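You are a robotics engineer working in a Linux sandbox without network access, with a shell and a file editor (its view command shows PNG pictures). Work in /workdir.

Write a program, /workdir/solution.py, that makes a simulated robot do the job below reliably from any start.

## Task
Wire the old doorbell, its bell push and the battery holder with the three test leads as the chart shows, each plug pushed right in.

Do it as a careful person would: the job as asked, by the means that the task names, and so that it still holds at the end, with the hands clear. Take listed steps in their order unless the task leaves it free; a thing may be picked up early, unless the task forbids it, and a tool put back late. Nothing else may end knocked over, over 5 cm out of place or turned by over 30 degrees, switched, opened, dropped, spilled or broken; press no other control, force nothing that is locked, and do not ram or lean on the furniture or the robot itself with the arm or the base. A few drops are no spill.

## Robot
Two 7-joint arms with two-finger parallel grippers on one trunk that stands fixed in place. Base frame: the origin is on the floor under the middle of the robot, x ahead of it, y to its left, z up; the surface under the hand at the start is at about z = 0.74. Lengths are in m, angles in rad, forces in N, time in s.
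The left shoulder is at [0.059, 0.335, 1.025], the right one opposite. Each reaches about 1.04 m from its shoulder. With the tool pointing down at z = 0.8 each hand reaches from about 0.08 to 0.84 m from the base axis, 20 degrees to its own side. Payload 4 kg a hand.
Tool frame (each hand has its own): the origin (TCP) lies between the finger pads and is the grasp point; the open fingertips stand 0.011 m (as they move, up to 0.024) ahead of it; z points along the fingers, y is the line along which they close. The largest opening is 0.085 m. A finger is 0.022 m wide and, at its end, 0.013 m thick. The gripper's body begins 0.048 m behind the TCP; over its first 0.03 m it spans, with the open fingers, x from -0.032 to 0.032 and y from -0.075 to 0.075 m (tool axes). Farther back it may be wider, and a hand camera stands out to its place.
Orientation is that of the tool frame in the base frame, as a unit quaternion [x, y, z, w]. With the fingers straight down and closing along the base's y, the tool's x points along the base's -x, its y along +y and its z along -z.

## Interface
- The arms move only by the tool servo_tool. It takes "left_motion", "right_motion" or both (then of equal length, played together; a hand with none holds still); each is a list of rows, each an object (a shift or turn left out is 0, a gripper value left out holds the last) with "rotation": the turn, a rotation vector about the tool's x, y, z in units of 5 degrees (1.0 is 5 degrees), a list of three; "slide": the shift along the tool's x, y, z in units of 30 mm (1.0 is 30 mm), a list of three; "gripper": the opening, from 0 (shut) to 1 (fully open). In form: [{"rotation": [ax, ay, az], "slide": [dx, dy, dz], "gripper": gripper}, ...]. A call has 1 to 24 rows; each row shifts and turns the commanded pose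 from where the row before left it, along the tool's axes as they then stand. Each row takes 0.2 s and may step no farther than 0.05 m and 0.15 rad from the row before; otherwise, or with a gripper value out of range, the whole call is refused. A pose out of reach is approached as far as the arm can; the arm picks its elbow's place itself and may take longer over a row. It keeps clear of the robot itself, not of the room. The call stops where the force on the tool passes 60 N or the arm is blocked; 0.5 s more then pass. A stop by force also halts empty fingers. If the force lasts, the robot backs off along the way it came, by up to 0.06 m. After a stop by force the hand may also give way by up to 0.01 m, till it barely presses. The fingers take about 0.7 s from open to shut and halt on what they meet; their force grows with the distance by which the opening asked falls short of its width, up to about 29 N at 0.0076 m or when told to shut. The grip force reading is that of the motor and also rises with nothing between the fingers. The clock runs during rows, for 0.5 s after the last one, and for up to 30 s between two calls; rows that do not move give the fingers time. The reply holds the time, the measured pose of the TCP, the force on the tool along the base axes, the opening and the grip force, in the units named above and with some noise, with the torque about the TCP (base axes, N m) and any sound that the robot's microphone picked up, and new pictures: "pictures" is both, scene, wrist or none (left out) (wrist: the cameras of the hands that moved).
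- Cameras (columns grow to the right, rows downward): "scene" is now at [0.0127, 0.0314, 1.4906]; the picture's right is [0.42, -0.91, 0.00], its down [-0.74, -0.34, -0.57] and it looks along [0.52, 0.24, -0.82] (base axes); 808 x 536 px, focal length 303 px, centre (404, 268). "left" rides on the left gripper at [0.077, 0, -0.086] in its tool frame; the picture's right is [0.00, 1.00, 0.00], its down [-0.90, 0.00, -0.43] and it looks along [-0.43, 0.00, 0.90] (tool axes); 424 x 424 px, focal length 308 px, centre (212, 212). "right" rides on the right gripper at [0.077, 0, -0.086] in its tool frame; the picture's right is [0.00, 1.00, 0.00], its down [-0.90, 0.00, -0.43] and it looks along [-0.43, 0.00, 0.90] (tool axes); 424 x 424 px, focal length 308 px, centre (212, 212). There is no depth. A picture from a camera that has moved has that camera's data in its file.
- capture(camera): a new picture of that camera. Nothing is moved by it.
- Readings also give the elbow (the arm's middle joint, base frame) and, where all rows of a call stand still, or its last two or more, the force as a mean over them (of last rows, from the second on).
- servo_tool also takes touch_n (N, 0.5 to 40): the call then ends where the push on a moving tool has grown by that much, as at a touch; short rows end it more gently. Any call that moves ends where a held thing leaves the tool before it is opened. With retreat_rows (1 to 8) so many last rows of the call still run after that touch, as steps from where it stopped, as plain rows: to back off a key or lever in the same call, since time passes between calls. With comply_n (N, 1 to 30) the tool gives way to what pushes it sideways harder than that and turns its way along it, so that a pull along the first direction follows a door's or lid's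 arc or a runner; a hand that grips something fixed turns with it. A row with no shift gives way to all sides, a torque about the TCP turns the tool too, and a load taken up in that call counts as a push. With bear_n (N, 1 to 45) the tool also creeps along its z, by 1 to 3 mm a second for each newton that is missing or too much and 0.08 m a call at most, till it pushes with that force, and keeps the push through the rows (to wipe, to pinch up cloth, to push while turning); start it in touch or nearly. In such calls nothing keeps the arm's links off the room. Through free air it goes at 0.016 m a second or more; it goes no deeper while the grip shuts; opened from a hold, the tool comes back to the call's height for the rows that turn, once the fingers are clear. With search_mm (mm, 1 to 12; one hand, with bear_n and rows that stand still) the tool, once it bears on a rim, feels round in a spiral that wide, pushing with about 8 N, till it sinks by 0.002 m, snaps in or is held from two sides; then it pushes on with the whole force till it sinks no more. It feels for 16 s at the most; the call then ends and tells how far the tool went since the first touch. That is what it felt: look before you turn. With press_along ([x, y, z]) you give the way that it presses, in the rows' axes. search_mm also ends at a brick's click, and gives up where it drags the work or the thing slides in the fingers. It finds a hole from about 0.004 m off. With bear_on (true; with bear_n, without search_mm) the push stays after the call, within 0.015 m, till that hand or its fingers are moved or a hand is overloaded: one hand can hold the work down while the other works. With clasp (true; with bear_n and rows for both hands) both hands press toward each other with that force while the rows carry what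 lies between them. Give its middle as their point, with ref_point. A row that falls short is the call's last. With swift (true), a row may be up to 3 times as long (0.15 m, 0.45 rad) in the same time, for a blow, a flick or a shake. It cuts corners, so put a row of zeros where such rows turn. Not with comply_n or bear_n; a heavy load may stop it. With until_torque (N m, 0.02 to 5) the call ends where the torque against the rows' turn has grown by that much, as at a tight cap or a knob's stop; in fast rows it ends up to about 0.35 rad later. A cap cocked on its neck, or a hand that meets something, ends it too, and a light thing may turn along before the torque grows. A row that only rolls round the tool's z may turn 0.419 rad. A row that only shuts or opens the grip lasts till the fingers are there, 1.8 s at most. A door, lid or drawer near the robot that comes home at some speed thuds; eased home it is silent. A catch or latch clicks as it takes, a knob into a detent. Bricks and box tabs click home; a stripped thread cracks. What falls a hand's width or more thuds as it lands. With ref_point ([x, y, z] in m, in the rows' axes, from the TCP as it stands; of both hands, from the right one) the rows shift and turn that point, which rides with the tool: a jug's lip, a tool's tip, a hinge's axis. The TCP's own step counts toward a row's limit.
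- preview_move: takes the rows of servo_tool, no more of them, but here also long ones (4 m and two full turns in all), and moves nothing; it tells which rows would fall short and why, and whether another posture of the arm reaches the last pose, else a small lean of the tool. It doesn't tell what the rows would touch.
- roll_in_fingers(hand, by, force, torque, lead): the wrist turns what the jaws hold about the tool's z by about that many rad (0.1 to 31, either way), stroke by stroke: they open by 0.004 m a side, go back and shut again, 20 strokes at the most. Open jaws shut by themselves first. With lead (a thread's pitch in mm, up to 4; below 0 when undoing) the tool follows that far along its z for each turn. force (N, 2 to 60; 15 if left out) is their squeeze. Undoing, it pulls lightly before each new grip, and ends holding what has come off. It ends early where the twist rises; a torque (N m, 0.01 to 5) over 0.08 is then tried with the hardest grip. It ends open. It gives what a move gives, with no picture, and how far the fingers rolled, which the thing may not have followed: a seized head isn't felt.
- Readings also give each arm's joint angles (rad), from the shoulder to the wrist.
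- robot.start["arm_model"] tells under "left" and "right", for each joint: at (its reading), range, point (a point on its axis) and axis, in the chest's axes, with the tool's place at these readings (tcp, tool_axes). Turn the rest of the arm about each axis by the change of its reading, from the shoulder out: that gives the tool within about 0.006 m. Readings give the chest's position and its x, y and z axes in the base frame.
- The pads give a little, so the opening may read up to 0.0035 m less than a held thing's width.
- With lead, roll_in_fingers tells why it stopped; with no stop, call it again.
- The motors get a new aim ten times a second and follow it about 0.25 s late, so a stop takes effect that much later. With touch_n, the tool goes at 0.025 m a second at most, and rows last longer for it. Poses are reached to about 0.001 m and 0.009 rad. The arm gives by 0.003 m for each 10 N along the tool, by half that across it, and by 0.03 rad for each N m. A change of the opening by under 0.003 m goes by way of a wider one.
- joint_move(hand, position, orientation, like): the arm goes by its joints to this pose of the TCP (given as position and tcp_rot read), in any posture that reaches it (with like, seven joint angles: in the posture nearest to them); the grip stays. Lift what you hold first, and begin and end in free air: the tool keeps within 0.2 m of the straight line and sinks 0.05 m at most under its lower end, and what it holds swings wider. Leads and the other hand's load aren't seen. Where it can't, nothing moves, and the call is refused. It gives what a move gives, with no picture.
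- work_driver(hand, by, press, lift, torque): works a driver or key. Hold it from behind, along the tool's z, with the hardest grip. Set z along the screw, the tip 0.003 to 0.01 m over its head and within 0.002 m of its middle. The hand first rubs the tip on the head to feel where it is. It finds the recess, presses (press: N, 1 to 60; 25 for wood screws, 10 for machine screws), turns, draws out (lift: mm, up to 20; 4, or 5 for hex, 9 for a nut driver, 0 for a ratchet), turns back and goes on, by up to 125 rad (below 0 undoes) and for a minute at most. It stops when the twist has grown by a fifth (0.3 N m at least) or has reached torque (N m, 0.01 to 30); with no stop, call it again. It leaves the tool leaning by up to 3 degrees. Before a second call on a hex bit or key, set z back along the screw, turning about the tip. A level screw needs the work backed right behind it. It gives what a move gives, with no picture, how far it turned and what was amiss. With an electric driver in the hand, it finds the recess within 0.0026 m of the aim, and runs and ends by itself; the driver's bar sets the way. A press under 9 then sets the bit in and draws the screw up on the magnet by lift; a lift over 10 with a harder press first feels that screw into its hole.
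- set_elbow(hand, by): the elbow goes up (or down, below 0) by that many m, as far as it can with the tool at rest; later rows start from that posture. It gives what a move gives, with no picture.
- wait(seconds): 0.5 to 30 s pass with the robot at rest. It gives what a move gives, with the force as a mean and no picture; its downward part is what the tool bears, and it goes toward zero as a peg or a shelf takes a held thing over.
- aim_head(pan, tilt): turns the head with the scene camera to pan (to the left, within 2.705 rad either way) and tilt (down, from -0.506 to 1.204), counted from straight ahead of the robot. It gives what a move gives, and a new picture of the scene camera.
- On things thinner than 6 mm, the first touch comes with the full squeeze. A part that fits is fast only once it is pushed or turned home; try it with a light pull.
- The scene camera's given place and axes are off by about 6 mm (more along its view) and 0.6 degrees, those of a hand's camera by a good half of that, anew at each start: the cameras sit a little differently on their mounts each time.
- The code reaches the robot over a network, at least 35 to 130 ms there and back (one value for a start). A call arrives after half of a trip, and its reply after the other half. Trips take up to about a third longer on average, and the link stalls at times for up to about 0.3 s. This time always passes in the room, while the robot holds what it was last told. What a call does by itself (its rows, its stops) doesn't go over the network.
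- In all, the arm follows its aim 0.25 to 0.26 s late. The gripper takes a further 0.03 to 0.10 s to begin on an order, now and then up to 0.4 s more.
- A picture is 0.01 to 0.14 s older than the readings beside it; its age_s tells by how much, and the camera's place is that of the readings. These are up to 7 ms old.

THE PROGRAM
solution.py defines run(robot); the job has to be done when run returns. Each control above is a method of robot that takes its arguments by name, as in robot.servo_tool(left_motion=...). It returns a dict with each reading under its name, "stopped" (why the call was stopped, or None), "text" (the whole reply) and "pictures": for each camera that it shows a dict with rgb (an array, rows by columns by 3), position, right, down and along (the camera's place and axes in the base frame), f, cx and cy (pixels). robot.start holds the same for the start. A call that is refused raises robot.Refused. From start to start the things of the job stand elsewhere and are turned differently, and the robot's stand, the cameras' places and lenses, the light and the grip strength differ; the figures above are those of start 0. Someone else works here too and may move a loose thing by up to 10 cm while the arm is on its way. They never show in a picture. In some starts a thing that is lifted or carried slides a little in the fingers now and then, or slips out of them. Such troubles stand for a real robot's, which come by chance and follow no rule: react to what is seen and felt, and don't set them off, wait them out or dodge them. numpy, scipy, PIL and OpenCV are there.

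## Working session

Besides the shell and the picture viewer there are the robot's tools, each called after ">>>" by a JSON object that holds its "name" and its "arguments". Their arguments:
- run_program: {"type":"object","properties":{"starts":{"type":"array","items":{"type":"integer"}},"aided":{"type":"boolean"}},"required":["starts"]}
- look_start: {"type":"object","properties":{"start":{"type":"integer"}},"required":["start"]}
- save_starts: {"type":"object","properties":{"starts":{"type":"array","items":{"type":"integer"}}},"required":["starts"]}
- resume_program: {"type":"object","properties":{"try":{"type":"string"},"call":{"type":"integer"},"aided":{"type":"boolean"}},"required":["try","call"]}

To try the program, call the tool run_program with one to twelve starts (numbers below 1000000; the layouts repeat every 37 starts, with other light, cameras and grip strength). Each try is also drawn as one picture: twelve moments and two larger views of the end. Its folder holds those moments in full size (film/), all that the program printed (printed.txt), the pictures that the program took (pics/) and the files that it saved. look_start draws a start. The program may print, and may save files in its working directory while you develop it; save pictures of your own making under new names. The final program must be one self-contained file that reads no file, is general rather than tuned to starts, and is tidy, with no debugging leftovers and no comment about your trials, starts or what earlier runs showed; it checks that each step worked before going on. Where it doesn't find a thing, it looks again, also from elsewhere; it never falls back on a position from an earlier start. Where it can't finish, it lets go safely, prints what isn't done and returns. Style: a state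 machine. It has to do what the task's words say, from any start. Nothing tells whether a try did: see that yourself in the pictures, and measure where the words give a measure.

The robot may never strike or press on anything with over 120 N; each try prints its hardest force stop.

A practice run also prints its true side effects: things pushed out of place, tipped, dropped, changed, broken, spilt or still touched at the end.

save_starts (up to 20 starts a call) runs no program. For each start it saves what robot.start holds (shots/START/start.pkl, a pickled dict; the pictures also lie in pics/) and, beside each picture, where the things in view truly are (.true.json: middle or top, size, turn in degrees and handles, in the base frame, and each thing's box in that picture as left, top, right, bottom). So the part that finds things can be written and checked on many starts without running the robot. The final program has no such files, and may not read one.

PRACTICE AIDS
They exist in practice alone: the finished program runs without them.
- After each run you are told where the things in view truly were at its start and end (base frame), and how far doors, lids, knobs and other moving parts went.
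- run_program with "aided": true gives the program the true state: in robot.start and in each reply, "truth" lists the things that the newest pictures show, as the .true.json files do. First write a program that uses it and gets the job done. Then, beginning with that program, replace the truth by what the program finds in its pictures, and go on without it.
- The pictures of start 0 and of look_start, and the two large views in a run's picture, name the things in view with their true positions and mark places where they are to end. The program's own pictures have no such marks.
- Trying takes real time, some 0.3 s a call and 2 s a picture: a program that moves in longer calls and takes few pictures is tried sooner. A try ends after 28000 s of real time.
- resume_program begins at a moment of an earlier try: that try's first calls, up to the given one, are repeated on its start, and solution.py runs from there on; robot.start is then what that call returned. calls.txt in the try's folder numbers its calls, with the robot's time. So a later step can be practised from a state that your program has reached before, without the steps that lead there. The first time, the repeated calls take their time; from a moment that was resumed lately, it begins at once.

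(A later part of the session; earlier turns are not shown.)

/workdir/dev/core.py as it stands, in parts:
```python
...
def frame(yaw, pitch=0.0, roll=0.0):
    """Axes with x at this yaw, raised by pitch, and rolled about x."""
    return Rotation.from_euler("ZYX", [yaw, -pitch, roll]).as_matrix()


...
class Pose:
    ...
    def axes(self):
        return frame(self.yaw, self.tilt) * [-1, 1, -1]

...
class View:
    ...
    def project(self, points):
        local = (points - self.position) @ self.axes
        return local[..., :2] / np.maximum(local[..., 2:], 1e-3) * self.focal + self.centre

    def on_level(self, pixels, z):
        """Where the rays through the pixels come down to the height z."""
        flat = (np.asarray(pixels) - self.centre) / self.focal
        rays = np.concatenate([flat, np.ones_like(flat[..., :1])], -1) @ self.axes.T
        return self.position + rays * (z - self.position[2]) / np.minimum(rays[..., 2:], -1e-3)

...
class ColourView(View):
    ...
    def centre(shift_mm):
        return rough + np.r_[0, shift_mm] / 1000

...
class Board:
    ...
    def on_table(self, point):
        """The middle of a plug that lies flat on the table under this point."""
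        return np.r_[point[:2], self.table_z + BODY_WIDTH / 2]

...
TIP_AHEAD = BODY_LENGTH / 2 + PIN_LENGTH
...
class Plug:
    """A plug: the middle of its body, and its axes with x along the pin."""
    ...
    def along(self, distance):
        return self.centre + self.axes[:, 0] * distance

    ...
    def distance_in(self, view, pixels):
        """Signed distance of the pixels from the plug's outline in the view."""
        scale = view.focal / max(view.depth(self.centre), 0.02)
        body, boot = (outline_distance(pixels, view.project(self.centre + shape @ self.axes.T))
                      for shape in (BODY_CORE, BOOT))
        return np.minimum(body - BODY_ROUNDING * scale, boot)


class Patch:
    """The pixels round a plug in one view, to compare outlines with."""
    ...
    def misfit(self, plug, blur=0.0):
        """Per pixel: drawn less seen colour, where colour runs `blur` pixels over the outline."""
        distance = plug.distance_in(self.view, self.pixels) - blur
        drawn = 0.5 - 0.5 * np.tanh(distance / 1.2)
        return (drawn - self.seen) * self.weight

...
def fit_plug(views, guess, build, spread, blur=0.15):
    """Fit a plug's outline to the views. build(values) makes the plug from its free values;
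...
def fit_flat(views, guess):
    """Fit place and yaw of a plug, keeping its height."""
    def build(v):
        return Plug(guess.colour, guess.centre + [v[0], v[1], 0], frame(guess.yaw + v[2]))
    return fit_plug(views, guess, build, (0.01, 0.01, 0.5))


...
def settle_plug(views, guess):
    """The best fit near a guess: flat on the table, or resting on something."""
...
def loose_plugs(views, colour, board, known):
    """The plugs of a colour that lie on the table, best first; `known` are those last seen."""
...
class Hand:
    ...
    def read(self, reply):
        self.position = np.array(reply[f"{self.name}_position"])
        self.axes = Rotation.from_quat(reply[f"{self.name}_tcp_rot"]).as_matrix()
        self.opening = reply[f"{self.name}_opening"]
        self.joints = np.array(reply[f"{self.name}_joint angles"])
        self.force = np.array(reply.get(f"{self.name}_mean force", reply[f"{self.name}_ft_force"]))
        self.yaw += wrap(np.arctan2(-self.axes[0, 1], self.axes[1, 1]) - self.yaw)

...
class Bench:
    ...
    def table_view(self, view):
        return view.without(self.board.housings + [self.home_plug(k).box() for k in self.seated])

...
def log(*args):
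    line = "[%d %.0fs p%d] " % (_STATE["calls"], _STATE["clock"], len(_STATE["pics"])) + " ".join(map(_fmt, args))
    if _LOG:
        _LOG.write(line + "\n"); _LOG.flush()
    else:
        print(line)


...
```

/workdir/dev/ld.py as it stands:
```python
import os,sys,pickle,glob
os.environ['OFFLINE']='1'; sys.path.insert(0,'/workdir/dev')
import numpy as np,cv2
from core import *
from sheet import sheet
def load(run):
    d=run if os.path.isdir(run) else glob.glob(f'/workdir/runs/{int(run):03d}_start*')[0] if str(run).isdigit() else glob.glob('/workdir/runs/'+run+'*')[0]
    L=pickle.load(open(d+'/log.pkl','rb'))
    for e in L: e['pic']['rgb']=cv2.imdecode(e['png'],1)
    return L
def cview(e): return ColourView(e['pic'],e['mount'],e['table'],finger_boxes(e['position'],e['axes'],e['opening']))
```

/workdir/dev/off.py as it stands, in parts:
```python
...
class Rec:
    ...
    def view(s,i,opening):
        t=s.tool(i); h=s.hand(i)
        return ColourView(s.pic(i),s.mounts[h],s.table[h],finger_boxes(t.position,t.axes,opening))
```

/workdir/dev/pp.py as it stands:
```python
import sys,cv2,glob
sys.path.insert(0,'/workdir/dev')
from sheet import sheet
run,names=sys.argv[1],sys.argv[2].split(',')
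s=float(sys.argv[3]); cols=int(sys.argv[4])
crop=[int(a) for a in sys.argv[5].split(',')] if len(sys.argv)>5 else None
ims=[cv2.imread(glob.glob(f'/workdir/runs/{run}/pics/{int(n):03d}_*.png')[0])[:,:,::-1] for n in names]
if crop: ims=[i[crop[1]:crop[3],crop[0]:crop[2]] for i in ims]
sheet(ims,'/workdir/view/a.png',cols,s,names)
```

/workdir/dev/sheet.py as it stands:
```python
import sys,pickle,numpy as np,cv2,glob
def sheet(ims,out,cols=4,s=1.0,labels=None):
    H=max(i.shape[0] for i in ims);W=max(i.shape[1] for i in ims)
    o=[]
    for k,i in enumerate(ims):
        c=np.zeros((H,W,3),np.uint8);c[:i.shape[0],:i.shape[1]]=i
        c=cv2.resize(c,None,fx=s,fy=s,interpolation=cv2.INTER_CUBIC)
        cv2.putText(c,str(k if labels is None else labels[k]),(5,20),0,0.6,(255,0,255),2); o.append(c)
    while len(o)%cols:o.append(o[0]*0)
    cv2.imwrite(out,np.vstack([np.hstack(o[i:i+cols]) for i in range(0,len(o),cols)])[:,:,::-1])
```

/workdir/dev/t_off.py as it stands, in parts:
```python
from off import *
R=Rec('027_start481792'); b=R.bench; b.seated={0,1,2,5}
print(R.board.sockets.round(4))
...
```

View /workdir/view/a.png

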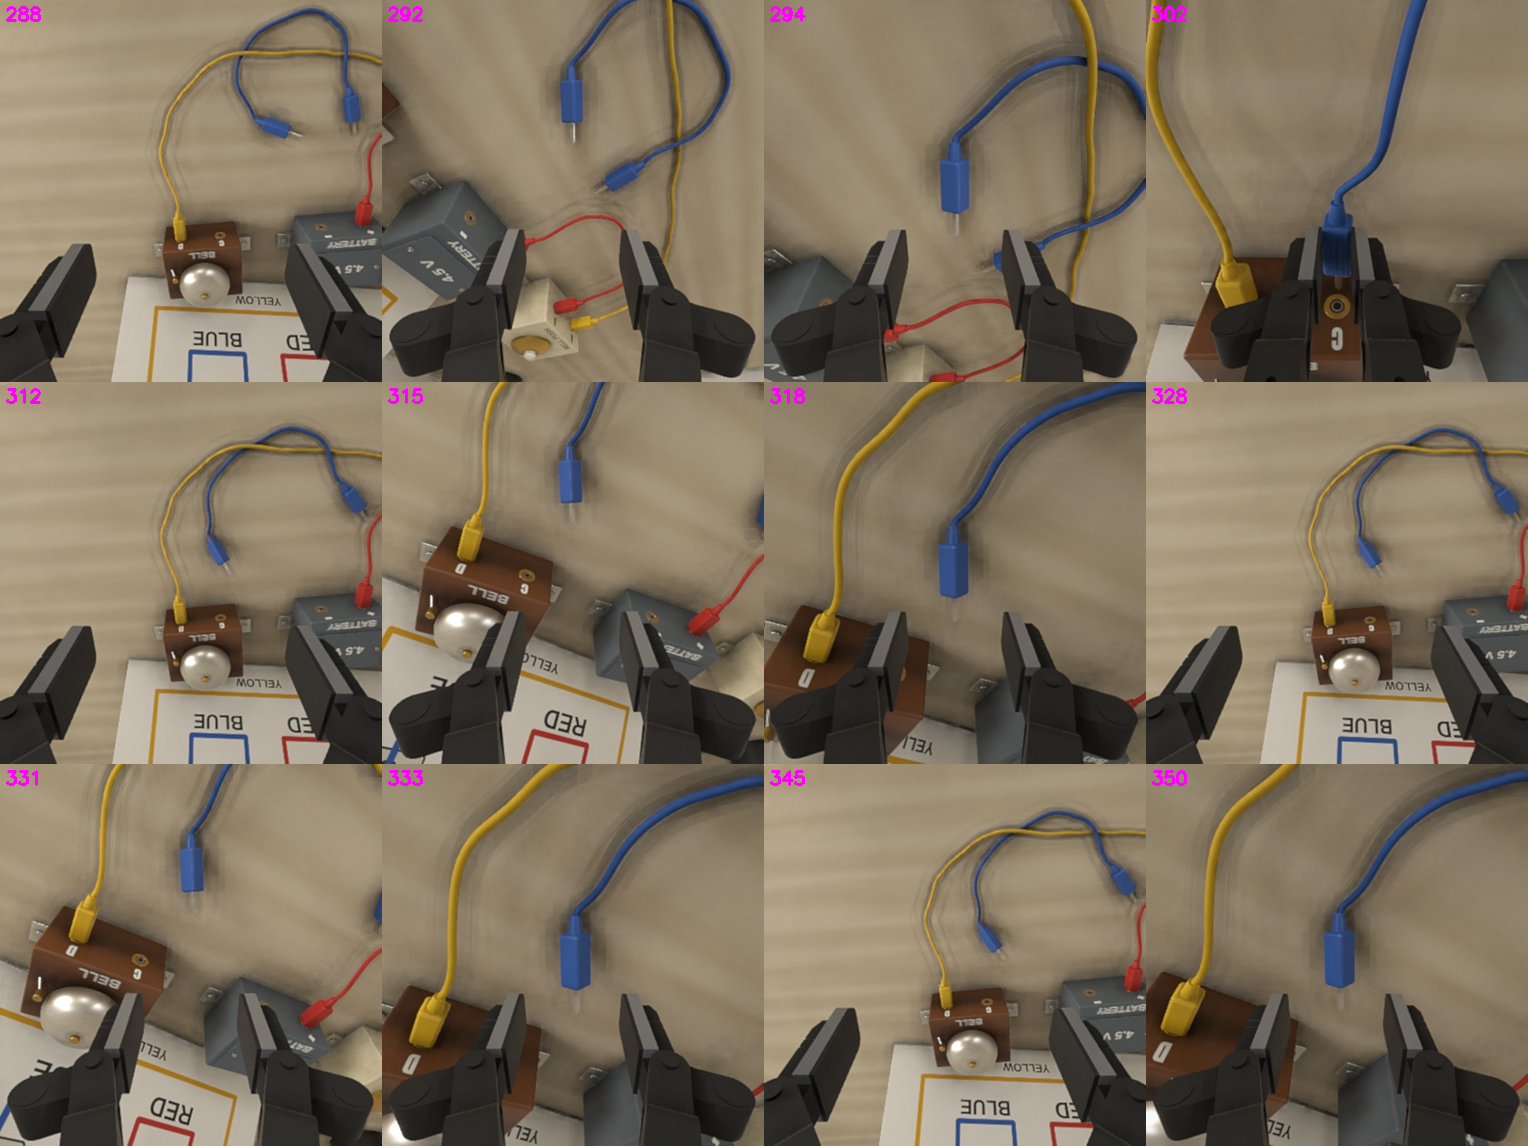

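```bash
cd /workdir/dev && cat > t_roll.py <<'E'
from off import *
R=Rec('027_start481792'); b=R.bench; b.seated={0,1,2,5}
def fit_r(views,guess,roll0):
    def build(v):
        return Plug(guess.colour, guess.centre + v[:3], frame(guess.yaw + v[3], guess.pitch + v[4], roll0+v[5]))
    return fit_plug(views, guess, build, (0.01, 0.01, 0.003, 0.5, 0.06, 0.5), blur=0.5)
def cost(views,q): return sum(min(np.sum(Patch(v,ref).misfit(q,bl)**2) for bl in (0,.25,.5,.75)) for v in views)
for sv,lk in (((167,168),(171,174)),((287,288),(292,294)),((311,312),(315,318)),((327,328),(331,333)),((344,345),(348,350)),((424,425),(428,430)),((456,457),(461,463)),((490,491),(494,496)),((509,510),(513,515))):
    b.views=[b.table_view(R.view(i,0.085)) for i in sv]
    b.loose=loose_plugs(b.views,'blue',R.board,[])
    plug=min(b.loose,key=lambda q:q.centre[1]); V=[]
    for i in lk:
        V.append(b.table_view(R.view(i,0.045))); plug=fit_flat(V,plug)
    W=V+b.views[:2]; ref=plug
    q=settle_plug(W,replace(plug,centre=R.board.on_table(plug.centre))); log(lk,'settled',q,np.degrees(np.arcsin(q.axes[2,1])),cost(W,q))
    for r0 in (-0.5,0.5,0.785):
        g=replace(plug,centre=V[1].on_level(V[1].project(plug.centre),plug.centre[2]+0.003))
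        q=fit_r(W,g,r0); log('      roll',q,np.degrees(np.arcsin(q.axes[2,1])),cost(W,q))
E
python3 t_roll.py 2>&1 | cut -c10-200
```

```text
 [171 174] settled <b 0.5308 0.0347 0.7473 y-31 p-0 m0.89> 0 407.3
       roll <b 0.5306 0.0350 0.7479 y-31 p3 m0.89> 1.308 397.7
       roll <b 0.5306 0.0350 0.7479 y-31 p3 m0.89> 1.399 397.6
       roll <b 0.5306 0.0350 0.7479 y-31 p3 m0.89> 86.76 397.7
 [292 294] settled <b 0.5830 -0.0670 0.7559 y68 p10 m0.91> 12.57 365.5
       roll <b 0.5835 -0.0668 0.7551 y67 p14 m0.91> -13.71 370
       roll <b 0.5831 -0.0670 0.7559 y68 p14 m0.91> 13.08 351.6
       roll <b 0.5835 -0.0668 0.7551 y67 p14 m0.91> 70.15 370.1
 [315 318] settled <b 0.6302 -0.1405 0.7573 y26 p11 m0.90> 14.23 344.4
       roll <b 0.6308 -0.1407 0.7565 y26 p16 m0.90> -15.93 337.3
       roll <b 0.6304 -0.1405 0.7571 y27 p16 m0.90> 15.3 325.2
       roll <b 0.6308 -0.1407 0.7566 y26 p16 m0.90> 67.3 337.3
 [331 333] settled <b 0.6321 -0.1378 0.7570 y30 p11 m0.89> 14.04 196.9
       roll <b 0.6328 -0.1378 0.7557 y29 p11 m0.90> -17.57 203
       roll <b 0.6323 -0.1377 0.7565 y30 p12 m0.89> 16.54 197.7
       roll <b 0.6328 -0.1378 0.7557 y29 p11 m0.90> 68.74 203.2
 [348 350] settled <b 0.6364 -0.1335 0.7574 y33 p11 m0.90> 14.07 194
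       roll <b 0.6371 -0.1335 0.7561 y32 p11 m0.90> -17.68 201.2
       roll <b 0.6366 -0.1334 0.7570 y33 p11 m0.90> 15.88 195.5
       roll <b 0.6371 -0.1334 0.7560 y32 p11 m0.90> 68.79 201.3
 [428 430] settled <b 0.6457 -0.1351 0.7586 y11 p6 m0.86> -0.2536 472.8
       roll <b 0.6467 -0.1353 0.7572 y10 p14 m0.91> -16.15 306.1
       roll <b 0.6466 -0.1350 0.7571 y11 p14 m0.91> 15.09 309.9
       roll <b 0.6467 -0.1353 0.7572 y10 p14 m0.91> 68.67 306.2
 [461 463] settled <b 0.6524 -0.1389 0.7590 y7 p9 m0.91> -14.79 189.4
       roll <b 0.6530 -0.1388 0.7578 y7 p10 m0.91> -16.74 189.6
       roll <b 0.6530 -0.1385 0.7579 y8 p10 m0.91> 18.19 188.2
       roll <b 0.6530 -0.1385 0.7579 y8 p10 m0.91> 18.3 188.2
 [494 496] settled <b 0.6539 -0.1625 0.7620 y-31 p9 m0.88> 2.264 355.5
       roll <b 0.6547 -0.1629 0.7597 y-31 p8 m0.88> 2.725 363.1
       roll <b 0.6546 -0.1629 0.7600 y-31 p8 m0.88> 2.759 359.9
       roll <b 0.6546 -0.1629 0.7600 y-31 p8 m0.88> 2.753 360.3
 [513 515] settled <b 0.6330 -0.1447 0.7590 y2 p5 m0.86> -0.4296 473.6
       roll <b 0.6341 -0.1450 0.7572 y2 p14 m0.91> -15.87 312.9
       roll <b 0.6342 -0.1447 0.7572 y3 p14 m0.91> 15.55 311.3
       roll <b 0.6342 -0.1447 0.7572 y3 p14 m0.91> 15.6 311.3
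```

```bash
cd /workdir && python3 dev/pp.py 027_start481792 174,294,318,333,430,463,496,515 3.2 4 150,120,270,290
```

```text
(no output)
```

View /workdir/view/a.png

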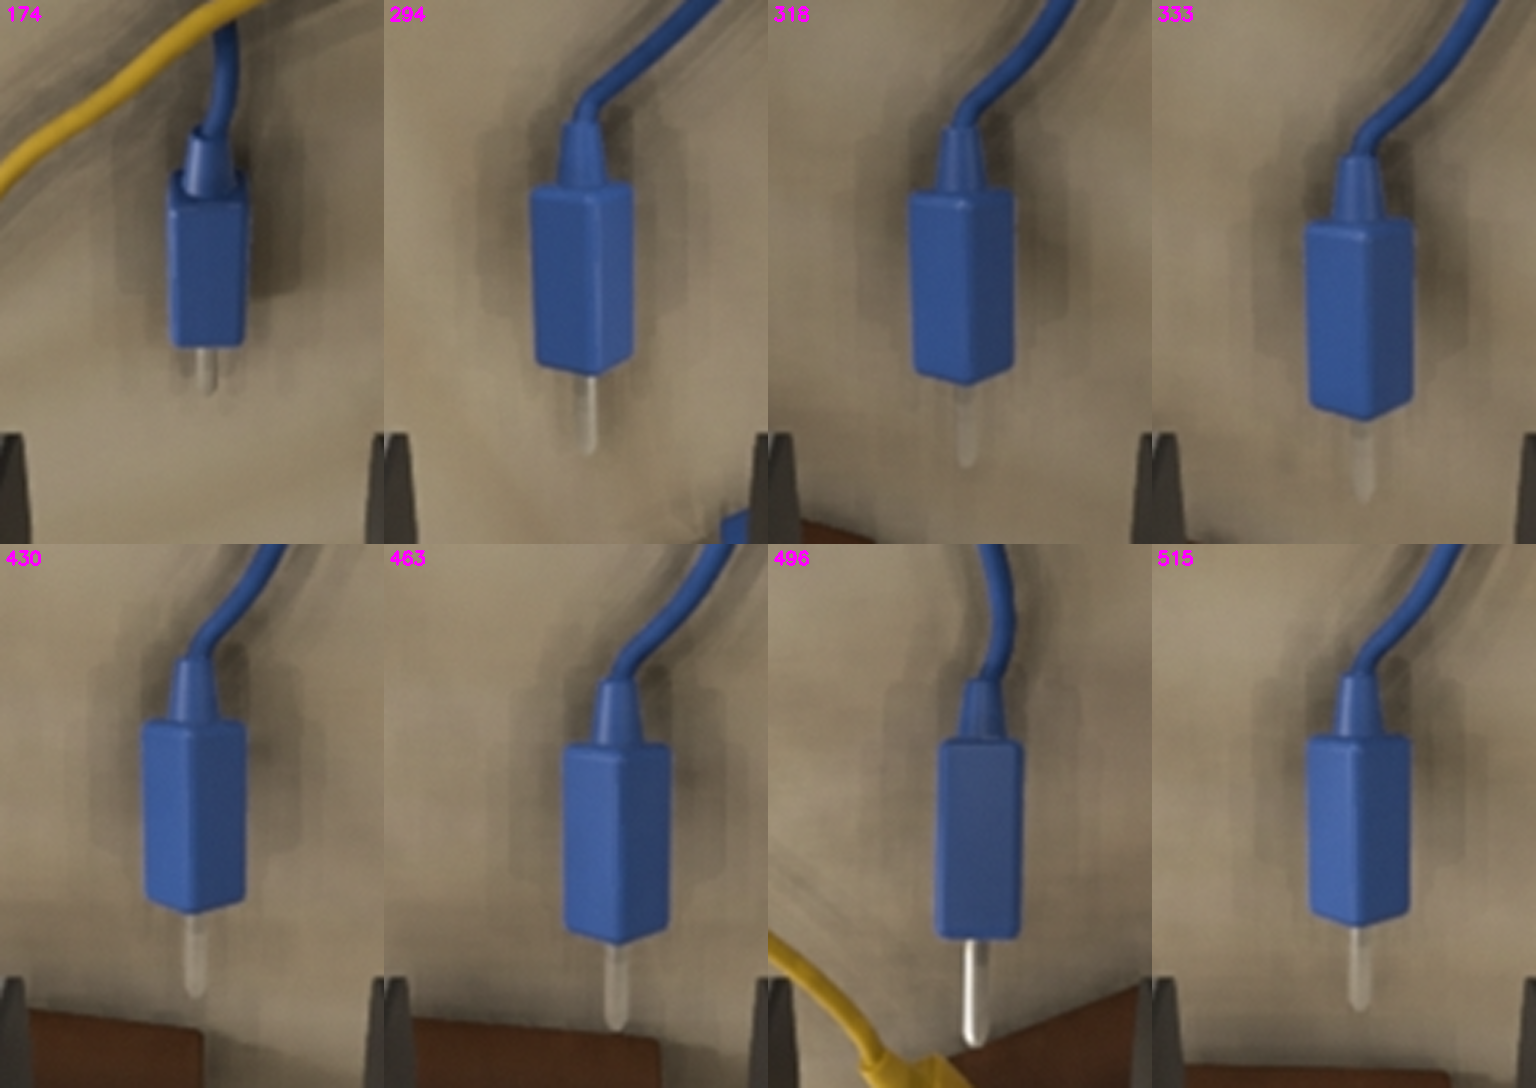

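```bash
cd /workdir/dev && cat > t_roll2.py <<'E'
from off import *
import core
R=Rec('027_start481792'); b=R.bench; b.seated={0,1,2,5}
def fit_r(views,guess,roll0,sr=0.5):
    def build(v):
        return Plug(guess.colour, guess.centre + v[:3], frame(guess.yaw + v[3], guess.pitch + v[4], roll0+v[5]))
    return fit_plug(views, guess, build, (0.01, 0.01, 0.01, 0.5, 0.3, sr), blur=0.5)
def cost(views,q): return [round(min(np.sum(Patch(v,ref).misfit(q,bl)**2) for bl in (0,.25,.5,.75))) for v in views]
ims=[]
for sv,lk in (((167,168),(171,174)),((311,312),(315,318)),((456,457),(461,463)),((490,491),(494,496))):
    b.views=[b.table_view(R.view(i,0.085)) for i in sv]
    b.loose=loose_plugs(b.views,'blue',R.board,[])
    plug=min(b.loose,key=lambda q:q.centre[1]); V=[]
    for i in lk:
        V.append(b.table_view(R.view(i,0.045))); plug=fit_flat(V,plug)
    W=V+b.views[:2]; ref=plug
    q=settle_plug(W,replace(plug,centre=R.board.on_table(plug.centre))); log(lk,'settled',q,np.degrees(np.arcsin(q.axes[2,1])),cost(W,q))
    res=[]
    for r0,sr in ((0,0.001),(0.785,0.001),(0.5,0.5)):
      for p0 in (0,0.3,0.6):
        g=Plug('blue',V[1].on_level(V[1].project(plug.centre),plug.centre[2]+0.008),frame(plug.yaw,p0))
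        q=fit_r(W,g,r0,sr); log('      roll',q,np.degrees(np.arcsin(q.axes[2,1])),cost(W,q)); res.append((sum(cost(W,q)),len(res),q))
    for q in (res[1][2],res[4][2]):
        v=V[1]; c=np.round(v.project(plug.centre)).astype(int); s=4
        im=cv2.resize(v.rgb[c[1]-65:c[1]+65,c[0]-45:c[0]+45],None,fx=s,fy=s,interpolation=cv2.INTER_CUBIC)
        yy,xx=np.mgrid[:130*s,:90*s]; px=np.c_[(xx.ravel()+.5)/s-.5+c[0]-45,(yy.ravel()+.5)/s-.5+c[1]-65]
        d=q.distance_in(v,px).reshape(xx.shape); im[np.abs(d)<0.15]=(255,255,0)
        t=(v.project(q.along(TIP_AHEAD))-[c[0]-45,c[1]-65]+.5)*s; cv2.circle(im,tuple(int(a) for a in t),3,(255,0,0),-1)
        ims.append(im)
sheet(ims,'/workdir/view/a.png',4,1.0,[str(i) for i in range(len(ims))])
E
python3 t_roll2.py 2>&1 | cut -c10-200
```

```text
 [171 174] settled <b 0.5308 0.0347 0.7473 y-31 p-0 m0.89> 0 [95 197 69 46]
       roll <b 0.5306 0.0349 0.7479 y-31 p2 m0.89> 0.002113 [96 197 72 37]
       roll <b 0.5306 0.0350 0.7479 y-31 p2 m0.89> 0.00231 [96 197 71 37]
       roll <b 0.5306 0.0350 0.7479 y-31 p2 m0.89> 0.002318 [96 197 71 38]
       roll <b 0.5307 0.0352 0.7478 y-31 p1 m0.80> 44.97 [290 491 81 33]
       roll <b 0.5307 0.0352 0.7477 y-31 p1 m0.80> 44.97 [290 490 80 33]
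       roll <b 0.5307 0.0352 0.7477 y-31 p1 m0.80> 44.97 [290 490 80 34]
       roll <b 0.5307 0.0350 0.7479 y-31 p2 m0.89> 1.343 [96 196 73 35]
       roll <b 0.5306 0.0350 0.7479 y-31 p2 m0.89> 1.34 [96 195 73 36]
       roll <b 0.5306 0.0350 0.7479 y-31 p2 m0.89> 1.379 [96 195 73 36]
 [315 318] settled <b 0.6302 -0.1405 0.7573 y26 p11 m0.90> 14.23 [74 234 0 36]
       roll <b 0.6310 -0.1401 0.7558 y26 p23 m0.87> 0.0006568 [135 330 0 34]
       roll <b 0.6310 -0.1401 0.7560 y26 p23 m0.88> 0.0006588 [134 329 0 34]
       roll <b 0.6310 -0.1401 0.7560 y26 p23 m0.88> 0.0006602 [134 328 0 34]
       roll <b 0.6308 -0.1404 0.7562 y26 p13 m0.88> 43.63 [105 303 0 39]
       roll <b 0.6309 -0.1403 0.7563 y26 p21 m0.88> 41.44 [110 280 0 39]
       roll <b 0.6308 -0.1404 0.7562 y26 p29 m0.89> 38.37 [110 287 0 36]
       roll <b 0.6307 -0.1403 0.7568 y26 p21 m0.91> 14.43 [73 212 0 34]
       roll <b 0.6307 -0.1403 0.7566 y26 p21 m0.91> 14.33 [73 211 0 34]
       roll <b 0.6305 -0.1404 0.7569 y26 p29 m0.91> 13.81 [75 209 0 31]
 [461 463] settled <b 0.6524 -0.1389 0.7590 y7 p9 m0.91> -14.79 [91 67 0 32]
       roll <b 0.6539 -0.1386 0.7565 y7 p27 m0.87> 0.0009578 [149 84 0 36]
       roll <b 0.6539 -0.1386 0.7564 y7 p27 m0.87> 0.00125 [149 84 0 36]
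       roll <b 0.6539 -0.1386 0.7565 y7 p27 m0.87> 0.001016 [149 84 0 36]
       roll <b 0.6528 -0.1386 0.7582 y7 p12 m0.88> 43.66 [132 89 0 41]
       roll <b 0.6535 -0.1385 0.7572 y7 p20 m0.88> 41.66 [130 81 0 43]
       roll <b 0.6532 -0.1386 0.7577 y7 p30 m0.88> 37.6 [131 83 0 42]
       roll <b 0.6528 -0.1386 0.7584 y7 p16 m0.92> 15.49 [90 60 0 31]
       roll <b 0.6532 -0.1385 0.7577 y7 p20 m0.92> 15.41 [89 58 0 32]
       roll <b 0.6533 -0.1385 0.7577 y7 p29 m0.92> 14.51 [91 56 0 31]
 [494 496] settled <b 0.6539 -0.1625 0.7620 y-31 p9 m0.88> 2.264 [87 222 0 46]
       roll <b 0.6536 -0.1626 0.7623 y-31 p12 m0.88> 0.005231 [92 218 0 47]
       roll <b 0.6543 -0.1630 0.7612 y-32 p23 m0.88> 0.006992 [89 201 0 39]
       roll <b 0.6534 -0.1625 0.7626 y-32 p37 m0.90> 0.005588 [93 211 0 36]
       roll <b 0.6551 -0.1628 0.7588 y-30 p8 m0.75> 44.46 [306 623 0 73]
       roll <b 0.6552 -0.1628 0.7595 y-31 p23 m0.76> 40.5 [312 606 0 68]
       roll <b 0.6539 -0.1624 0.7613 y-32 p36 m0.75> 34.85 [315 650 0 66]
       roll <b 0.6540 -0.1626 0.7617 y-31 p13 m0.89> 2.7 [86 211 0 41]
       roll <b 0.6546 -0.1629 0.7608 y-32 p23 m0.90> 2.613 [83 195 0 33]
       roll <b 0.6538 -0.1625 0.7619 y-32 p35 m0.91> 2.625 [83 206 0 30]
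```

View /workdir/view/a.png

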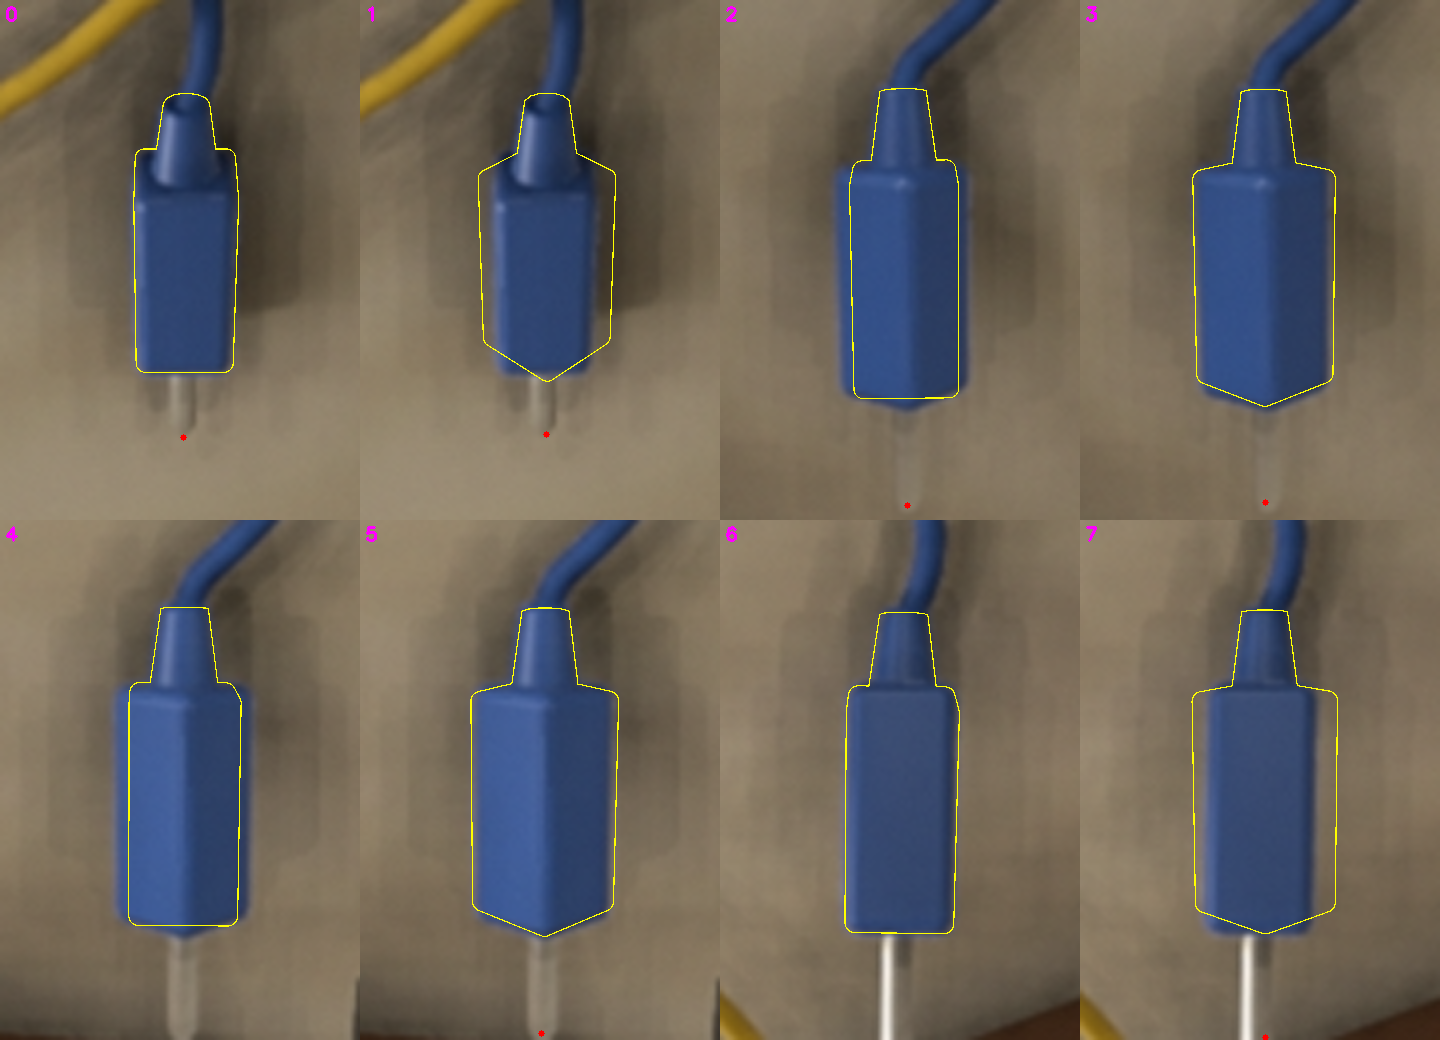

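```bash
cd /workdir && python3 - <<'E'
import glob,re
tot={'flat':[0,0,0,0],'raised':[0,0,0,0]}
for f in sorted(glob.glob('runs/*/log.txt')):
    n=int(f.split('/')[1][:3])
    if n<12: continue
    L=open(f).read().splitlines()
    for i,l in enumerate(L):
        m=re.search(r'\] look <(\w) (\S+) (\S+) (\S+) y(\S+) p(\S+) m(\S+)>',l)
        if not m: continue
        seg=[]
        for x in L[i+1:]:
            if '] survey' in x or '] look' in x: break
            seg.append(x)
        g=[x for x in seg if 'gripped' in x]
        if not g: continue
        op=float(g[0].split()[-1])
        ent=[x for x in seg if 'entered' in x]; sight=[x for x in seg if 'sight' in x]
        kind='raised' if float(m[4])>0.7488 else 'flat'
        t=tot[kind]; t[0]+=1; t[1]+=abs(op-0.014)>0.0015; t[2]+=len(ent)>1; t[3]+=len(sight)>len(ent)
        if kind=='raised' or abs(op-.014)>.0015 or len(ent)>1 or len(sight)>len(ent):
            print(f.split('/')[1],kind,m[0][7:],'open',op,'entries',len(ent),'slid',len(sight)>len(ent))
print(tot)
E
```

```text
013_start13 flat <y 0.6513 0.2912 0.7463 y-14 p-0 m0.86> open 0.0137 entries 0 slid True
013_start20 flat <y 0.5813 -0.1907 0.7469 y3 p0 m0.88> open 0.0141 entries 0 slid True
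013_start22 flat <y 0.4890 -0.2701 0.7476 y3 p0 m0.86> open 0.0138 entries 0 slid True
013_start3 flat <y 0.6787 0.3439 0.7467 y-2 p-0 m0.85> open 0.014 entries 0 slid True
014_start13 flat <y 0.6514 0.2917 0.7468 y-14 p-0 m0.85> open 0.0141 entries 1 slid True
014_start13 flat <y 0.5316 -0.1784 0.7468 y-14 p-0 m0.86> open 0.0138 entries 1 slid True
014_start13 flat <b 0.5994 0.0804 0.7468 y16 p0 m0.90> open 0.0142 entries 0 slid True
014_start13 flat <b 0.5538 0.0639 0.7468 y-4 p-0 m0.88> open 0.014 entries 0 slid True
014_start13 flat <r 0.6790 -0.0559 0.7468 y-27 p-0 m0.89> open 0.0141 entries 1 slid True
014_start13 raised <r 0.6070 -0.0322 0.7494 y-60 p-2 m0.88> open 0.0137 entries 2 slid True
014_start13 flat <b 0.5484 0.0260 0.7468 y-17 p-0 m0.89> open 0.0141 entries 1 slid True
014_start13 flat <b 0.5495 -0.0145 0.7468 y55 p0 m0.88> open 0.0137 entries 1 slid True
014_start20 flat <y 0.5815 -0.1907 0.7468 y3 p0 m0.88> open 0.0138 entries 1 slid True
014_start20 flat <y 0.5530 0.2934 0.7468 y4 p0 m0.88> open 0.0138 entries 1 slid True
014_start20 flat <b 0.5494 0.1026 0.7468 y-3 p-0 m0.90> open 0.0141 entries 0 slid True
014_start20 flat <r 0.4601 0.0032 0.7468 y29 p0 m0.91> open 0.0139 entries 1 slid True
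014_start20 flat <r 0.4972 0.0242 0.7468 y-64 p-0 m0.89> open 0.0141 entries 1 slid True
014_start20 flat <b 0.5407 0.0396 0.7468 y-23 p-0 m0.89> open 0.014 entries 1 slid True
014_start20 flat <b 0.4944 0.0273 0.7468 y33 p0 m0.91> open 0.014 entries 1 slid True
014_start22 flat <y 0.4892 -0.2698 0.7474 y3 p0 m0.86> open 0.014 entries 1 slid True
014_start22 flat <y 0.4629 0.2143 0.7474 y4 p0 m0.88> open 0.0139 entries 1 slid True
014_start22 flat <b 0.5482 0.0245 0.7474 y1 p0 m0.90> open 0.014 entries 0 slid True
014_start22 flat <r 0.5557 -0.0633 0.7474 y-17 p-0 m0.90> open 0.0142 entries 1 slid True
014_start22 flat <r 0.4910 -0.0188 0.7474 y-63 p-0 m0.88> open 0.0139 entries 1 slid True
014_start22 flat <b 0.5288 -0.0065 0.7474 y-11 p-0 m0.90> open 0.0143 entries 1 slid True
014_start22 flat <b 0.4961 -0.0176 0.7474 y33 p0 m0.91> open 0.0139 entries 1 slid True
014_start3 flat <y 0.6783 0.3436 0.7467 y-2 p-0 m0.85> open 0.0141 entries 1 slid True
014_start3 flat <y 0.6484 -0.1376 0.7467 y-5 p-0 m0.85> open 0.0142 entries 1 slid True
014_start3 flat <b 0.6699 0.1064 0.7467 y-1 p-0 m0.89> open 0.014 entries 1 slid True
014_start3 raised <b 0.6085 0.0578 0.7490 y54 p1 m0.90> open 0.0142 entries 0 slid True
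014_start3 flat <b 0.6101 -0.0269 0.7467 y26 p0 m0.91> open 0.0142 entries 1 slid True
014_start3 flat <r 0.6178 0.0315 0.7467 y7 p0 m0.90> open 0.0139 entries 1 slid True
014_start3 flat <r 0.6010 0.0600 0.7467 y-29 p-0 m0.88> open 0.014 entries 1 slid True
015_start0 flat <r 0.5017 0.0983 0.7460 y-31 p-0 m0.90> open 0.014 entries 0 slid True
015_start2 flat <y 0.4878 0.3016 0.7466 y6 p0 m0.85> open 0.0139 entries 2 slid False
015_start29 raised <b 0.4936 0.0211 0.7516 y-18 p4 m0.88> open 0.014 entries 0 slid False
015_start36 flat <b 0.5820 -0.0710 0.7468 y-33 p-0 m0.84> open 0.014 entries 0 slid True
015_start5 flat <r 0.5549 0.0527 0.7461 y-54 p-0 m0.89> open 0.0139 entries 2 slid False
015_start7 flat <b 0.4627 0.1822 0.7457 y69 p0 m0.89> open 0.014 entries 2 slid True
016_start17 flat <y 0.5570 -0.2143 0.7458 y-3 p-0 m0.87> open 0.0138 entries 3 slid False
016_start17 flat <b 0.4237 0.0355 0.7458 y72 p0 m0.88> open 0.0144 entries 0 slid True
016_start21 raised <r 0.3802 -0.0155 0.7517 y44 p1 m0.91> open 0.0143 entries 2 slid False
017_start28 flat <r 0.4806 -0.0304 0.7471 y-72 p-0 m0.89> open 0.0138 entries 0 slid True
017_start28 raised <r 0.5864 -0.0046 0.7505 y-10 p6 m0.90> open 0.014 entries 1 slid False
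017_start31 flat <b 0.5056 0.1488 0.7475 y-15 p-0 m0.89> open 0.014 entries 3 slid False
017_start31 raised <b 0.4789 0.1410 0.7526 y83 p4 m0.90> open 0.0139 entries 2 slid False
017_start8 flat <r 0.4916 0.1042 0.7471 y5 p0 m0.90> open 0.0139 entries 0 slid True
019_start40 raised <b 0.6107 0.0575 0.7518 y55 p1 m0.89> open 0.0145 entries 0 slid False
019_start44 flat <r 0.4958 0.1647 0.7465 y-13 p-0 m0.90> open 0.014 entries 3 slid False
019_start62 flat <r 0.4974 -0.0007 0.7470 y-96 p-0 m0.89> open 0.0139 entries 0 slid True
019_start62 raised <r 0.5865 0.0903 0.7495 y-22 p-2 m0.90> open 0.014 entries 2 slid False
023_start109 raised <b 0.5868 0.0954 0.7546 y62 p-25 m0.82> open 0.0139 entries 0 slid False
023_start109 raised <b 0.5295 0.0813 0.7495 y61 p-0 m0.87> open 0.014 entries 6 slid False
023_start4446 raised <r 0.5738 0.1423 0.7489 y-43 p-2 m0.89> open 0.0139 entries 2 slid False
023_start95 raised <r 0.3816 -0.0148 0.7504 y44 p1 m0.90> open 0.0145 entries 2 slid False
024_start104 flat <r 0.4851 -0.0267 0.7477 y16 p0 m0.91> open 0.0142 entries 0 slid True
024_start104 flat <r 0.5680 0.1600 0.7477 y20 p0 m0.90> open 0.014 entries 0 slid True
024_start107 flat <y 0.5344 -0.0894 0.7463 y9 p0 m0.86> open 0.0139 entries 2 slid False
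024_start107 flat <r 0.5626 0.0690 0.7463 y-23 p-0 m0.90> open 0.0143 entries 2 slid False
024_start4446 raised <r 0.5746 0.1410 0.7490 y-46 p-2 m0.89> open 0.0141 entries 6 slid False
{'flat': [558, 0, 8, 40], 'raised': [13, 0, 8, 2]}
```

```bash
cd /workdir && ls dev dev/keep; for r in 003 005 008 010 012 013 014; do f=$(ls -d runs/${r}_*|head -1); echo "== $f $(wc -l < $f/solution.py)"; grep -n -i "def sight\|side view\|from the side\|def measure\|other hand" $f/solution.py | head; done; cat dev/keep/95_inject*.py | head -120
```

```text
dev:
ba1.py
boards.py
build.sh
col.py
core.py
ed.py
ent.py
final.py
keep
lay.py
ld.py
lib0.py
lint.py
m1.py
mont.py
off.py
parts
pp.py
sheet.py
show.py
summ.py
t_dim.py
t_hold.py
t_off.py
t_plan.py
t_plug.py
t_ring.py
t_roll.py
t_roll2.py
t_x.py
t_y.py
tidy1.py
tidy2.py
tidy3.py
tidy4.py
tidy5.py

dev/keep:
95_inject.py
95_inject_push.py
final1.py
final2.py
v016.py
v017.py
v018.py
==  
== runs/005_start3 60
== runs/008_start3 84
== runs/010_start3 1125
967:    def measure_hold(self):
== runs/012_start3 19
== runs/013_start13 1627
1359:    def sight_of_hold(self):
== runs/014_start13 1631
1359:    def sight_of_hold(self):


# ---- development only: drop the plug at a random point of the carry
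_rng = np.random.default_rng()
_carry, _drops = Job.carry, [0]


def _carry2(self):
    errand, hand = self.errand, self.errand.hand
    if _drops[0] < 3 and _rng.random() < 0.45:
        _drops[0] += 1
        poses = hand.steps(self.bench.route(errand, self.hold, hand.aim), 0.02, ROW_TURN)
        n = int(_rng.integers(1, len(poses) + 1))
        self.arms.move(hand, *poses[:n], step=0.03, touch_n=8.0)
        self.arms.grip(hand, 0.03)
        self.arms.grip(hand, 0.0)
        log("INJECT", n, len(poses), round(hand.opening, 4))
        if poses[n:]:
            self.arms.move(hand, *poses[n:], step=0.03, touch_n=8.0)
        self.hindered.clear()
        return State.LET_GO if not self.holding() else State.ALIGN if errand.spot is None else State.SET_DOWN
    return _carry(self)


Job.carry = _carry2


# ---- development only: stop the first push short, off centre
_rng = np.random.default_rng()
_push, _done = Job.push, Counter()


def _push2(self):
    hand, k = self.errand.hand, self.errand.k
    _done[k] += 1
    if _done[k] == 1 and _rng.random() < 0.5:
        inward = heading(self.board.socket_yaw(k))
        by = _rng.uniform(0.002, 0.0055)
        self.arms.slide(hand, inward * by + UP * _rng.uniform(-0.002, 0.002), 8, settle=2)
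        log("INJECT", k, self.tip_place() * 1000, hand.force, self.arms.snapped)
        return State.RELEASE
    return _push(self)


Job.push = _push2ls: cannot access 'runs/003_*': No such file or directory
bash: /solution.py: No such file or directory
grep: /solution.py: No such file or directory
```

```bash
cd /workdir && cat dev/ed.py dev/build.sh dev/final.py dev/summ.py; sed -n 95,153p dev/parts/20_sockets.py
```

```text
A='/workdir/dev/parts/40_arms.py'; P='/workdir/dev/parts/45_plan.py'; J='/workdir/dev/parts/50_job.py'; D='/workdir/dev/parts/90_debug.py'; G='/workdir/dev/parts/30_plugs.py'; S='/workdir/dev/parts/20_sockets.py'; H='/workdir/dev/parts/00_head.py'; V='/workdir/dev/parts/10_view.py'
def sub(path, old, new):
    s=open(path).read()
    assert s.count(old)==1, (path, s.count(old), old[:60])
    open(path,'w').write(s.replace(old,new))
def between(path, a, b, new):
    s=open(path).read()
    i=s.index(a); j=s.index(b,i)
    open(path,'w').write(s[:i]+new+s[j:])
cd /workdir; cat dev/parts/*.py > solution.py; cp solution.py dev/core.py; OFFLINE=1 python3 -c "import sys; sys.path.insert(0,'dev'); import core"; date
python3 dev/lint.py
import re,glob
parts=[p for p in sorted(glob.glob('/workdir/dev/parts/*.py')) if not p.split('/')[-1].startswith('9')]
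src='\n'.join(open(p).read() for p in parts)
src='\n'.join(l.rstrip() for l in src.split('\n') if not re.match(r'\s*log\(',l))
src=re.sub(r'\n+(# -{20,})',r'\n\n\n\1',src)
src=re.sub(r'\n{4,}','\n\n\n',src).strip('\n')+'\n'
open('/workdir/solution.py','w').write(src)
import sys,glob,re
for d in sorted(sum([glob.glob(f'/workdir/runs/{int(a):03d}_start*') if a.isdigit() else glob.glob('/workdir/runs/'+a) for a in sys.argv[1:]],[])):
    out=[];cur='';sight=None
    for l in open(d+'/log.txt'):
        m=re.match(r'\[\d+ (\d+)s p(\d+)\] +(\S+) ?(.*)',l)
        if not m: out.append(l.rstrip()); continue
        t,p,k,r=m.groups()
        N=[float(x) for x in re.findall(r'-?\d+\.?\d*(?:e-?\d+)?',r)]
        if k=='calibration': out.append(f'cal n{N[-2]:.0f} e{N[-1]:.2f}')
        elif k=='errand':
            w=r.split(); out.append(f'\n p{p} {w[0][1]}{w[5-1]}>{w[7]}{w[8][0].upper()}{w[9]}'+(' PARK' if w[11]!='None' else ''))
        elif k=='look' and r.startswith('failed'): out.append('LOOKFAIL')
        elif k=='look':
            w=r.split(); h=float(w[8]); out.append((f'h{h:.0f}' if h>0 else '')+(f' sh{float(w[9])*1000:.0f}' if w[9]!='-0.001' else '')+(' lift' if w[10]!='0' else '')+(' cov' if w[11]=='True' else '')+(f' z{w[3]}{w[5]}' if float(w[3])>0.748 else '')+(' '+w[6] if float(w[6][1:-1])<0.8 else ''))
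        elif k=='gripped': out.append((f'short{N[0]:.0f}' if N[0]>3 else '')+(f' OPEN{N[1]*1000:.1f}' if abs(N[1]-0.014)>0.0006 else ''))
        elif k=='carried': out.append('' if r.startswith('True') and abs(N[-1]-.014)<.001 else 'CARRY:'+r)
        elif k=='slid': out.append('SLID'+r)
        elif k=='sight': out.append('SLID'+r if N[-1]<0.7 or max(abs(N[0]),abs(N[1]))>4.5 else '')
        elif k=='entered': out.append(f'MISS{N[0]:.1f}' if N[0]<3.5 or N[3]<-8.5 else '')
        elif k=='pushed': out.append(('' if -N[3]<22 else f'{-N[3]:.0f}N') if N[-1] else f'NOSNAP{N[0]:.1f}/{-N[3]:.0f}N')
        elif k=='seat': out.append(f'GAP{N[0]:.0f}:{N[1]:.1f}m{N[2]:.2f}' if abs(N[1])>1.7 or N[2]<0.72 else '')
        elif k=='tug': out.append(f'\n p{p} TUG '+r.split()[0]+f' short{N[-2]:.1f} open{N[-1]*1000:.1f}')
        elif k=='!': out.append('touch' if 'changed by as much' in r or 'tool chang' in r else '!'+r)
        elif k=='real': out.append(f'\n real {N[0]:.0f}s sim {t}s')
        elif k=='limber': out.append('L' if 'L' not in out[-1:] else '')
        elif k in('survey','attempt','options','aligned','joints','limber'): pass
        else: out.append(k+' '+r)
    print(d.split('/')[-1],re.sub(r' +',' ',' '.join(o for o in out if o)).replace(' \n ',' | '),'|',open(d+'/printed.txt').read().strip()[-80:])
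        places, mounts = unpack(values)
        return np.array([View(picture, mounts[hand]).project(places[k]) - pixel
                         for hand, picture, k, pixel in sightings])

    def residuals(values):
        places, _ = unpack(values)
        return np.concatenate([
            errors(values).ravel() / 0.15,
            values[:12] / np.tile([0.008] * 3 + [0.015] * 3, 2),
            (places[:, 2] - places[:, 2].mean()) / 0.0003,
            (places[:, 2] - TABLE_Z - SOCKET_HEIGHT) / 0.002,
            (np.linalg.norm(places[::2] - places[1::2], axis=1) - SOCKET_SPACING) / 0.0003,
            (places - sockets).ravel() / 0.05])

    values = np.concatenate([np.zeros(12), sockets.ravel()])
    for loss in ("soft_l1", "cauchy"):
        values = least_squares(residuals, values, loss=loss, f_scale=2.0, x_scale=0.001).x
    return *unpack(values), np.linalg.norm(errors(values), axis=1)


class Board:
    """The three devices, known by their six sockets (from the left)."""

    def __init__(self, sockets):
        self.sockets = sockets
        self.table_z = sockets[:, 2].mean() - SOCKET_HEIGHT
        self.origin = np.r_[sockets[:, :2].mean(0), self.table_z]
        self.yaw = self.facing(sockets[0], sockets[-1])
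        self.axes = frame(self.yaw)
        depth, width, height = DEVICE_SIZE
        self.boxes = []
        for left, right in zip(sockets[::2], sockets[1::2]):
            foot = np.r_[(left + right)[:2] / 2, self.table_z]
            axes = frame(self.facing(left, right))
            self.boxes += [
                Box(foot, axes, (0, -width / 2, 0), (depth, width / 2, height)),
                Box(foot, axes, (0.012, -0.036, 0), (depth, 0.036, 0.098)),        # button, gong
                Box(foot, axes, (0.024, -0.072, 0), (0.050, 0.072, 0.006))]        # screw tabs
        self.housings = self.boxes[::3] + self.boxes[1::3]
        chart = Box(self.origin, self.axes, (0.09, -0.5, 0), (0.4, 0.5, 0.3))
        self.boxes.append(chart)

    @staticmethod
    def facing(left, right):
        return np.arctan2(right[0] - left[0], left[1] - right[1])

    def socket_yaw(self, k):
        return self.facing(self.sockets[k - k % 2], self.sockets[k - k % 2 + 1])

    def local(self, points):
        """Points as (beyond the devices' fronts, left of the middle, above the table)."""
        return (points - self.origin) @ self.axes

    def place(self, ahead, left, height):
        return self.origin + self.axes @ [ahead, left, height]

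    def on_table(self, point):
        """The middle of a plug that lies flat on the table under this point."""
        return np.r_[point[:2], self.table_z + BODY_WIDTH / 2]
```

```bash
cd /workdir && f=$(ls -d runs/010_*|head -1); sed -n 960,1000p $f/solution.py; sed -n 1355,1400p runs/014_start13/solution.py
```

```text
        self.hold = Hold.of(errand.plug, hand.position, hand.axes)
        self.measure_hold()
        return State.CARRY

    def holding(self):
        return abs(self.errand.hand.opening - BODY_WIDTH) < 0.0015

    def measure_hold(self):
        hand, hold = self.errand.hand, self.hold
        view = self.arms.view(hand)

        def build(v):
            moved = Hold(hold.colour, hold.centre + [v[0], v[1], v[2]], frame(0, v[3]) @ hold.axes)
            return moved.plug(hand.position, hand.axes)
        plug = fit_plug([view], build(np.zeros(4)), build, (0.003, 0.0005, 0.003, 0.08))
        seen = Hold.of(plug, hand.position, hand.axes)
        log("hold", hold.centre * 1000, np.degrees(hold.level_tilt), "seen", seen.centre * 1000,
            np.degrees(seen.level_tilt), plug.match)

    def carry(self):
        hand = self.errand.hand
        arrived = self.arms.move(hand, *self.carry_path(self.hold, hand.aim, self.errand.socket),
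                                 step=0.02, touch_n=8.0)
        log("carried", arrived, hand.force, hand.opening)
        if not self.holding():
            self.arms.grip(hand, GRIP_OPENING)
            return self.withdraw()
        return State.ALIGN if arrived else State.SET_DOWN

    # -- plugging it in

    def tip_depth(self):
        """Where the held pin's tip is from its socket: (into it, to the left, up)."""
        hand, k = self.errand.hand, self.errand.socket
        tip = self.hold.plug(hand.position, hand.axes).along(TIP_AHEAD)
        return (tip - self.board.sockets[k]) @ frame(self.board.socket_yaw(k))

    def align(self):
        hand, k = self.errand.hand, self.errand.socket
        self.measure_hold()
        near = self.at_socket(self.hold, k, -0.004)

    def holding(self):
        return abs(self.errand.hand.opening - BODY_WIDTH) < 0.0015

    def sight_of_hold(self):
        """How far the plug looks to have slid from its first hold, and the match of that."""
        hand, first = self.errand.hand, self.first_hold
        views = [self.arms.view(hand)]
        slides = grid(np.arange(-3, 4) * 0.004, (0, 0.006), (0, -0.25, 0.25))
        start = max(slides, key=lambda slide: match_in(views, first.slid(*slide).plug(hand))
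                    - 3 * np.linalg.norm(slide * [1, 1, 0.02]))
        plug = fit_plug(views, first.slid(*start).plug(hand),
                        lambda slide: first.slid(*(start + slide)).plug(hand), (0.003, 0.003, 0.08))
        seen = Hold.of(plug, hand)
        slide = np.r_[(seen.centre - first.centre)[::2], seen.level_tilt - first.level_tilt]
        log("sight", slide * [1000, 1000, 57.3], plug.match)
        return slide, plug.match

    def carry(self):
        errand, hand = self.errand, self.errand.hand
        arrived = self.arms.move(hand, *self.bench.route(errand, self.hold, hand.aim),
                                 step=0.02, touch_n=8.0)
        log("carried", arrived, hand.force, hand.opening)
        self.hindered.clear()
        if not self.holding():
            self.arms.grip(hand, GRIP_OPENING)
            return State.WITHDRAW
        return State.ALIGN if arrived and errand.spot is None else State.SET_DOWN

    # -- plugging it in

    def tip_place(self):
        """Where the held pin's tip is from its socket: (into it, to the left, up)."""
        tip, k = self.hold.plug(self.errand.hand).along(TIP_AHEAD), self.errand.k
        return (tip - self.board.sockets[k]) @ frame(self.board.socket_yaw(k))

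    def align(self):
        """See whether the plug has slid in the fingers, and set its pin before the hole."""
        hand, k = self.errand.hand, self.errand.k
        sight, match = self.sight_of_hold()
        slide = sight - self.first_sight
        if np.linalg.norm(slide / [0.0022, 0.0028, 0.09]) > 1:
            self.hold = self.first_hold.slid(*slide)
            log("slid", slide * [1000, 1000, 57.3])
        if match < 0.6 or not self.hold.fit_to_push or self.misses == len(FEELERS):
            self.arms.move(hand, hand.aim.shifted(-heading(hand.aim.yaw) * 0.02))
```

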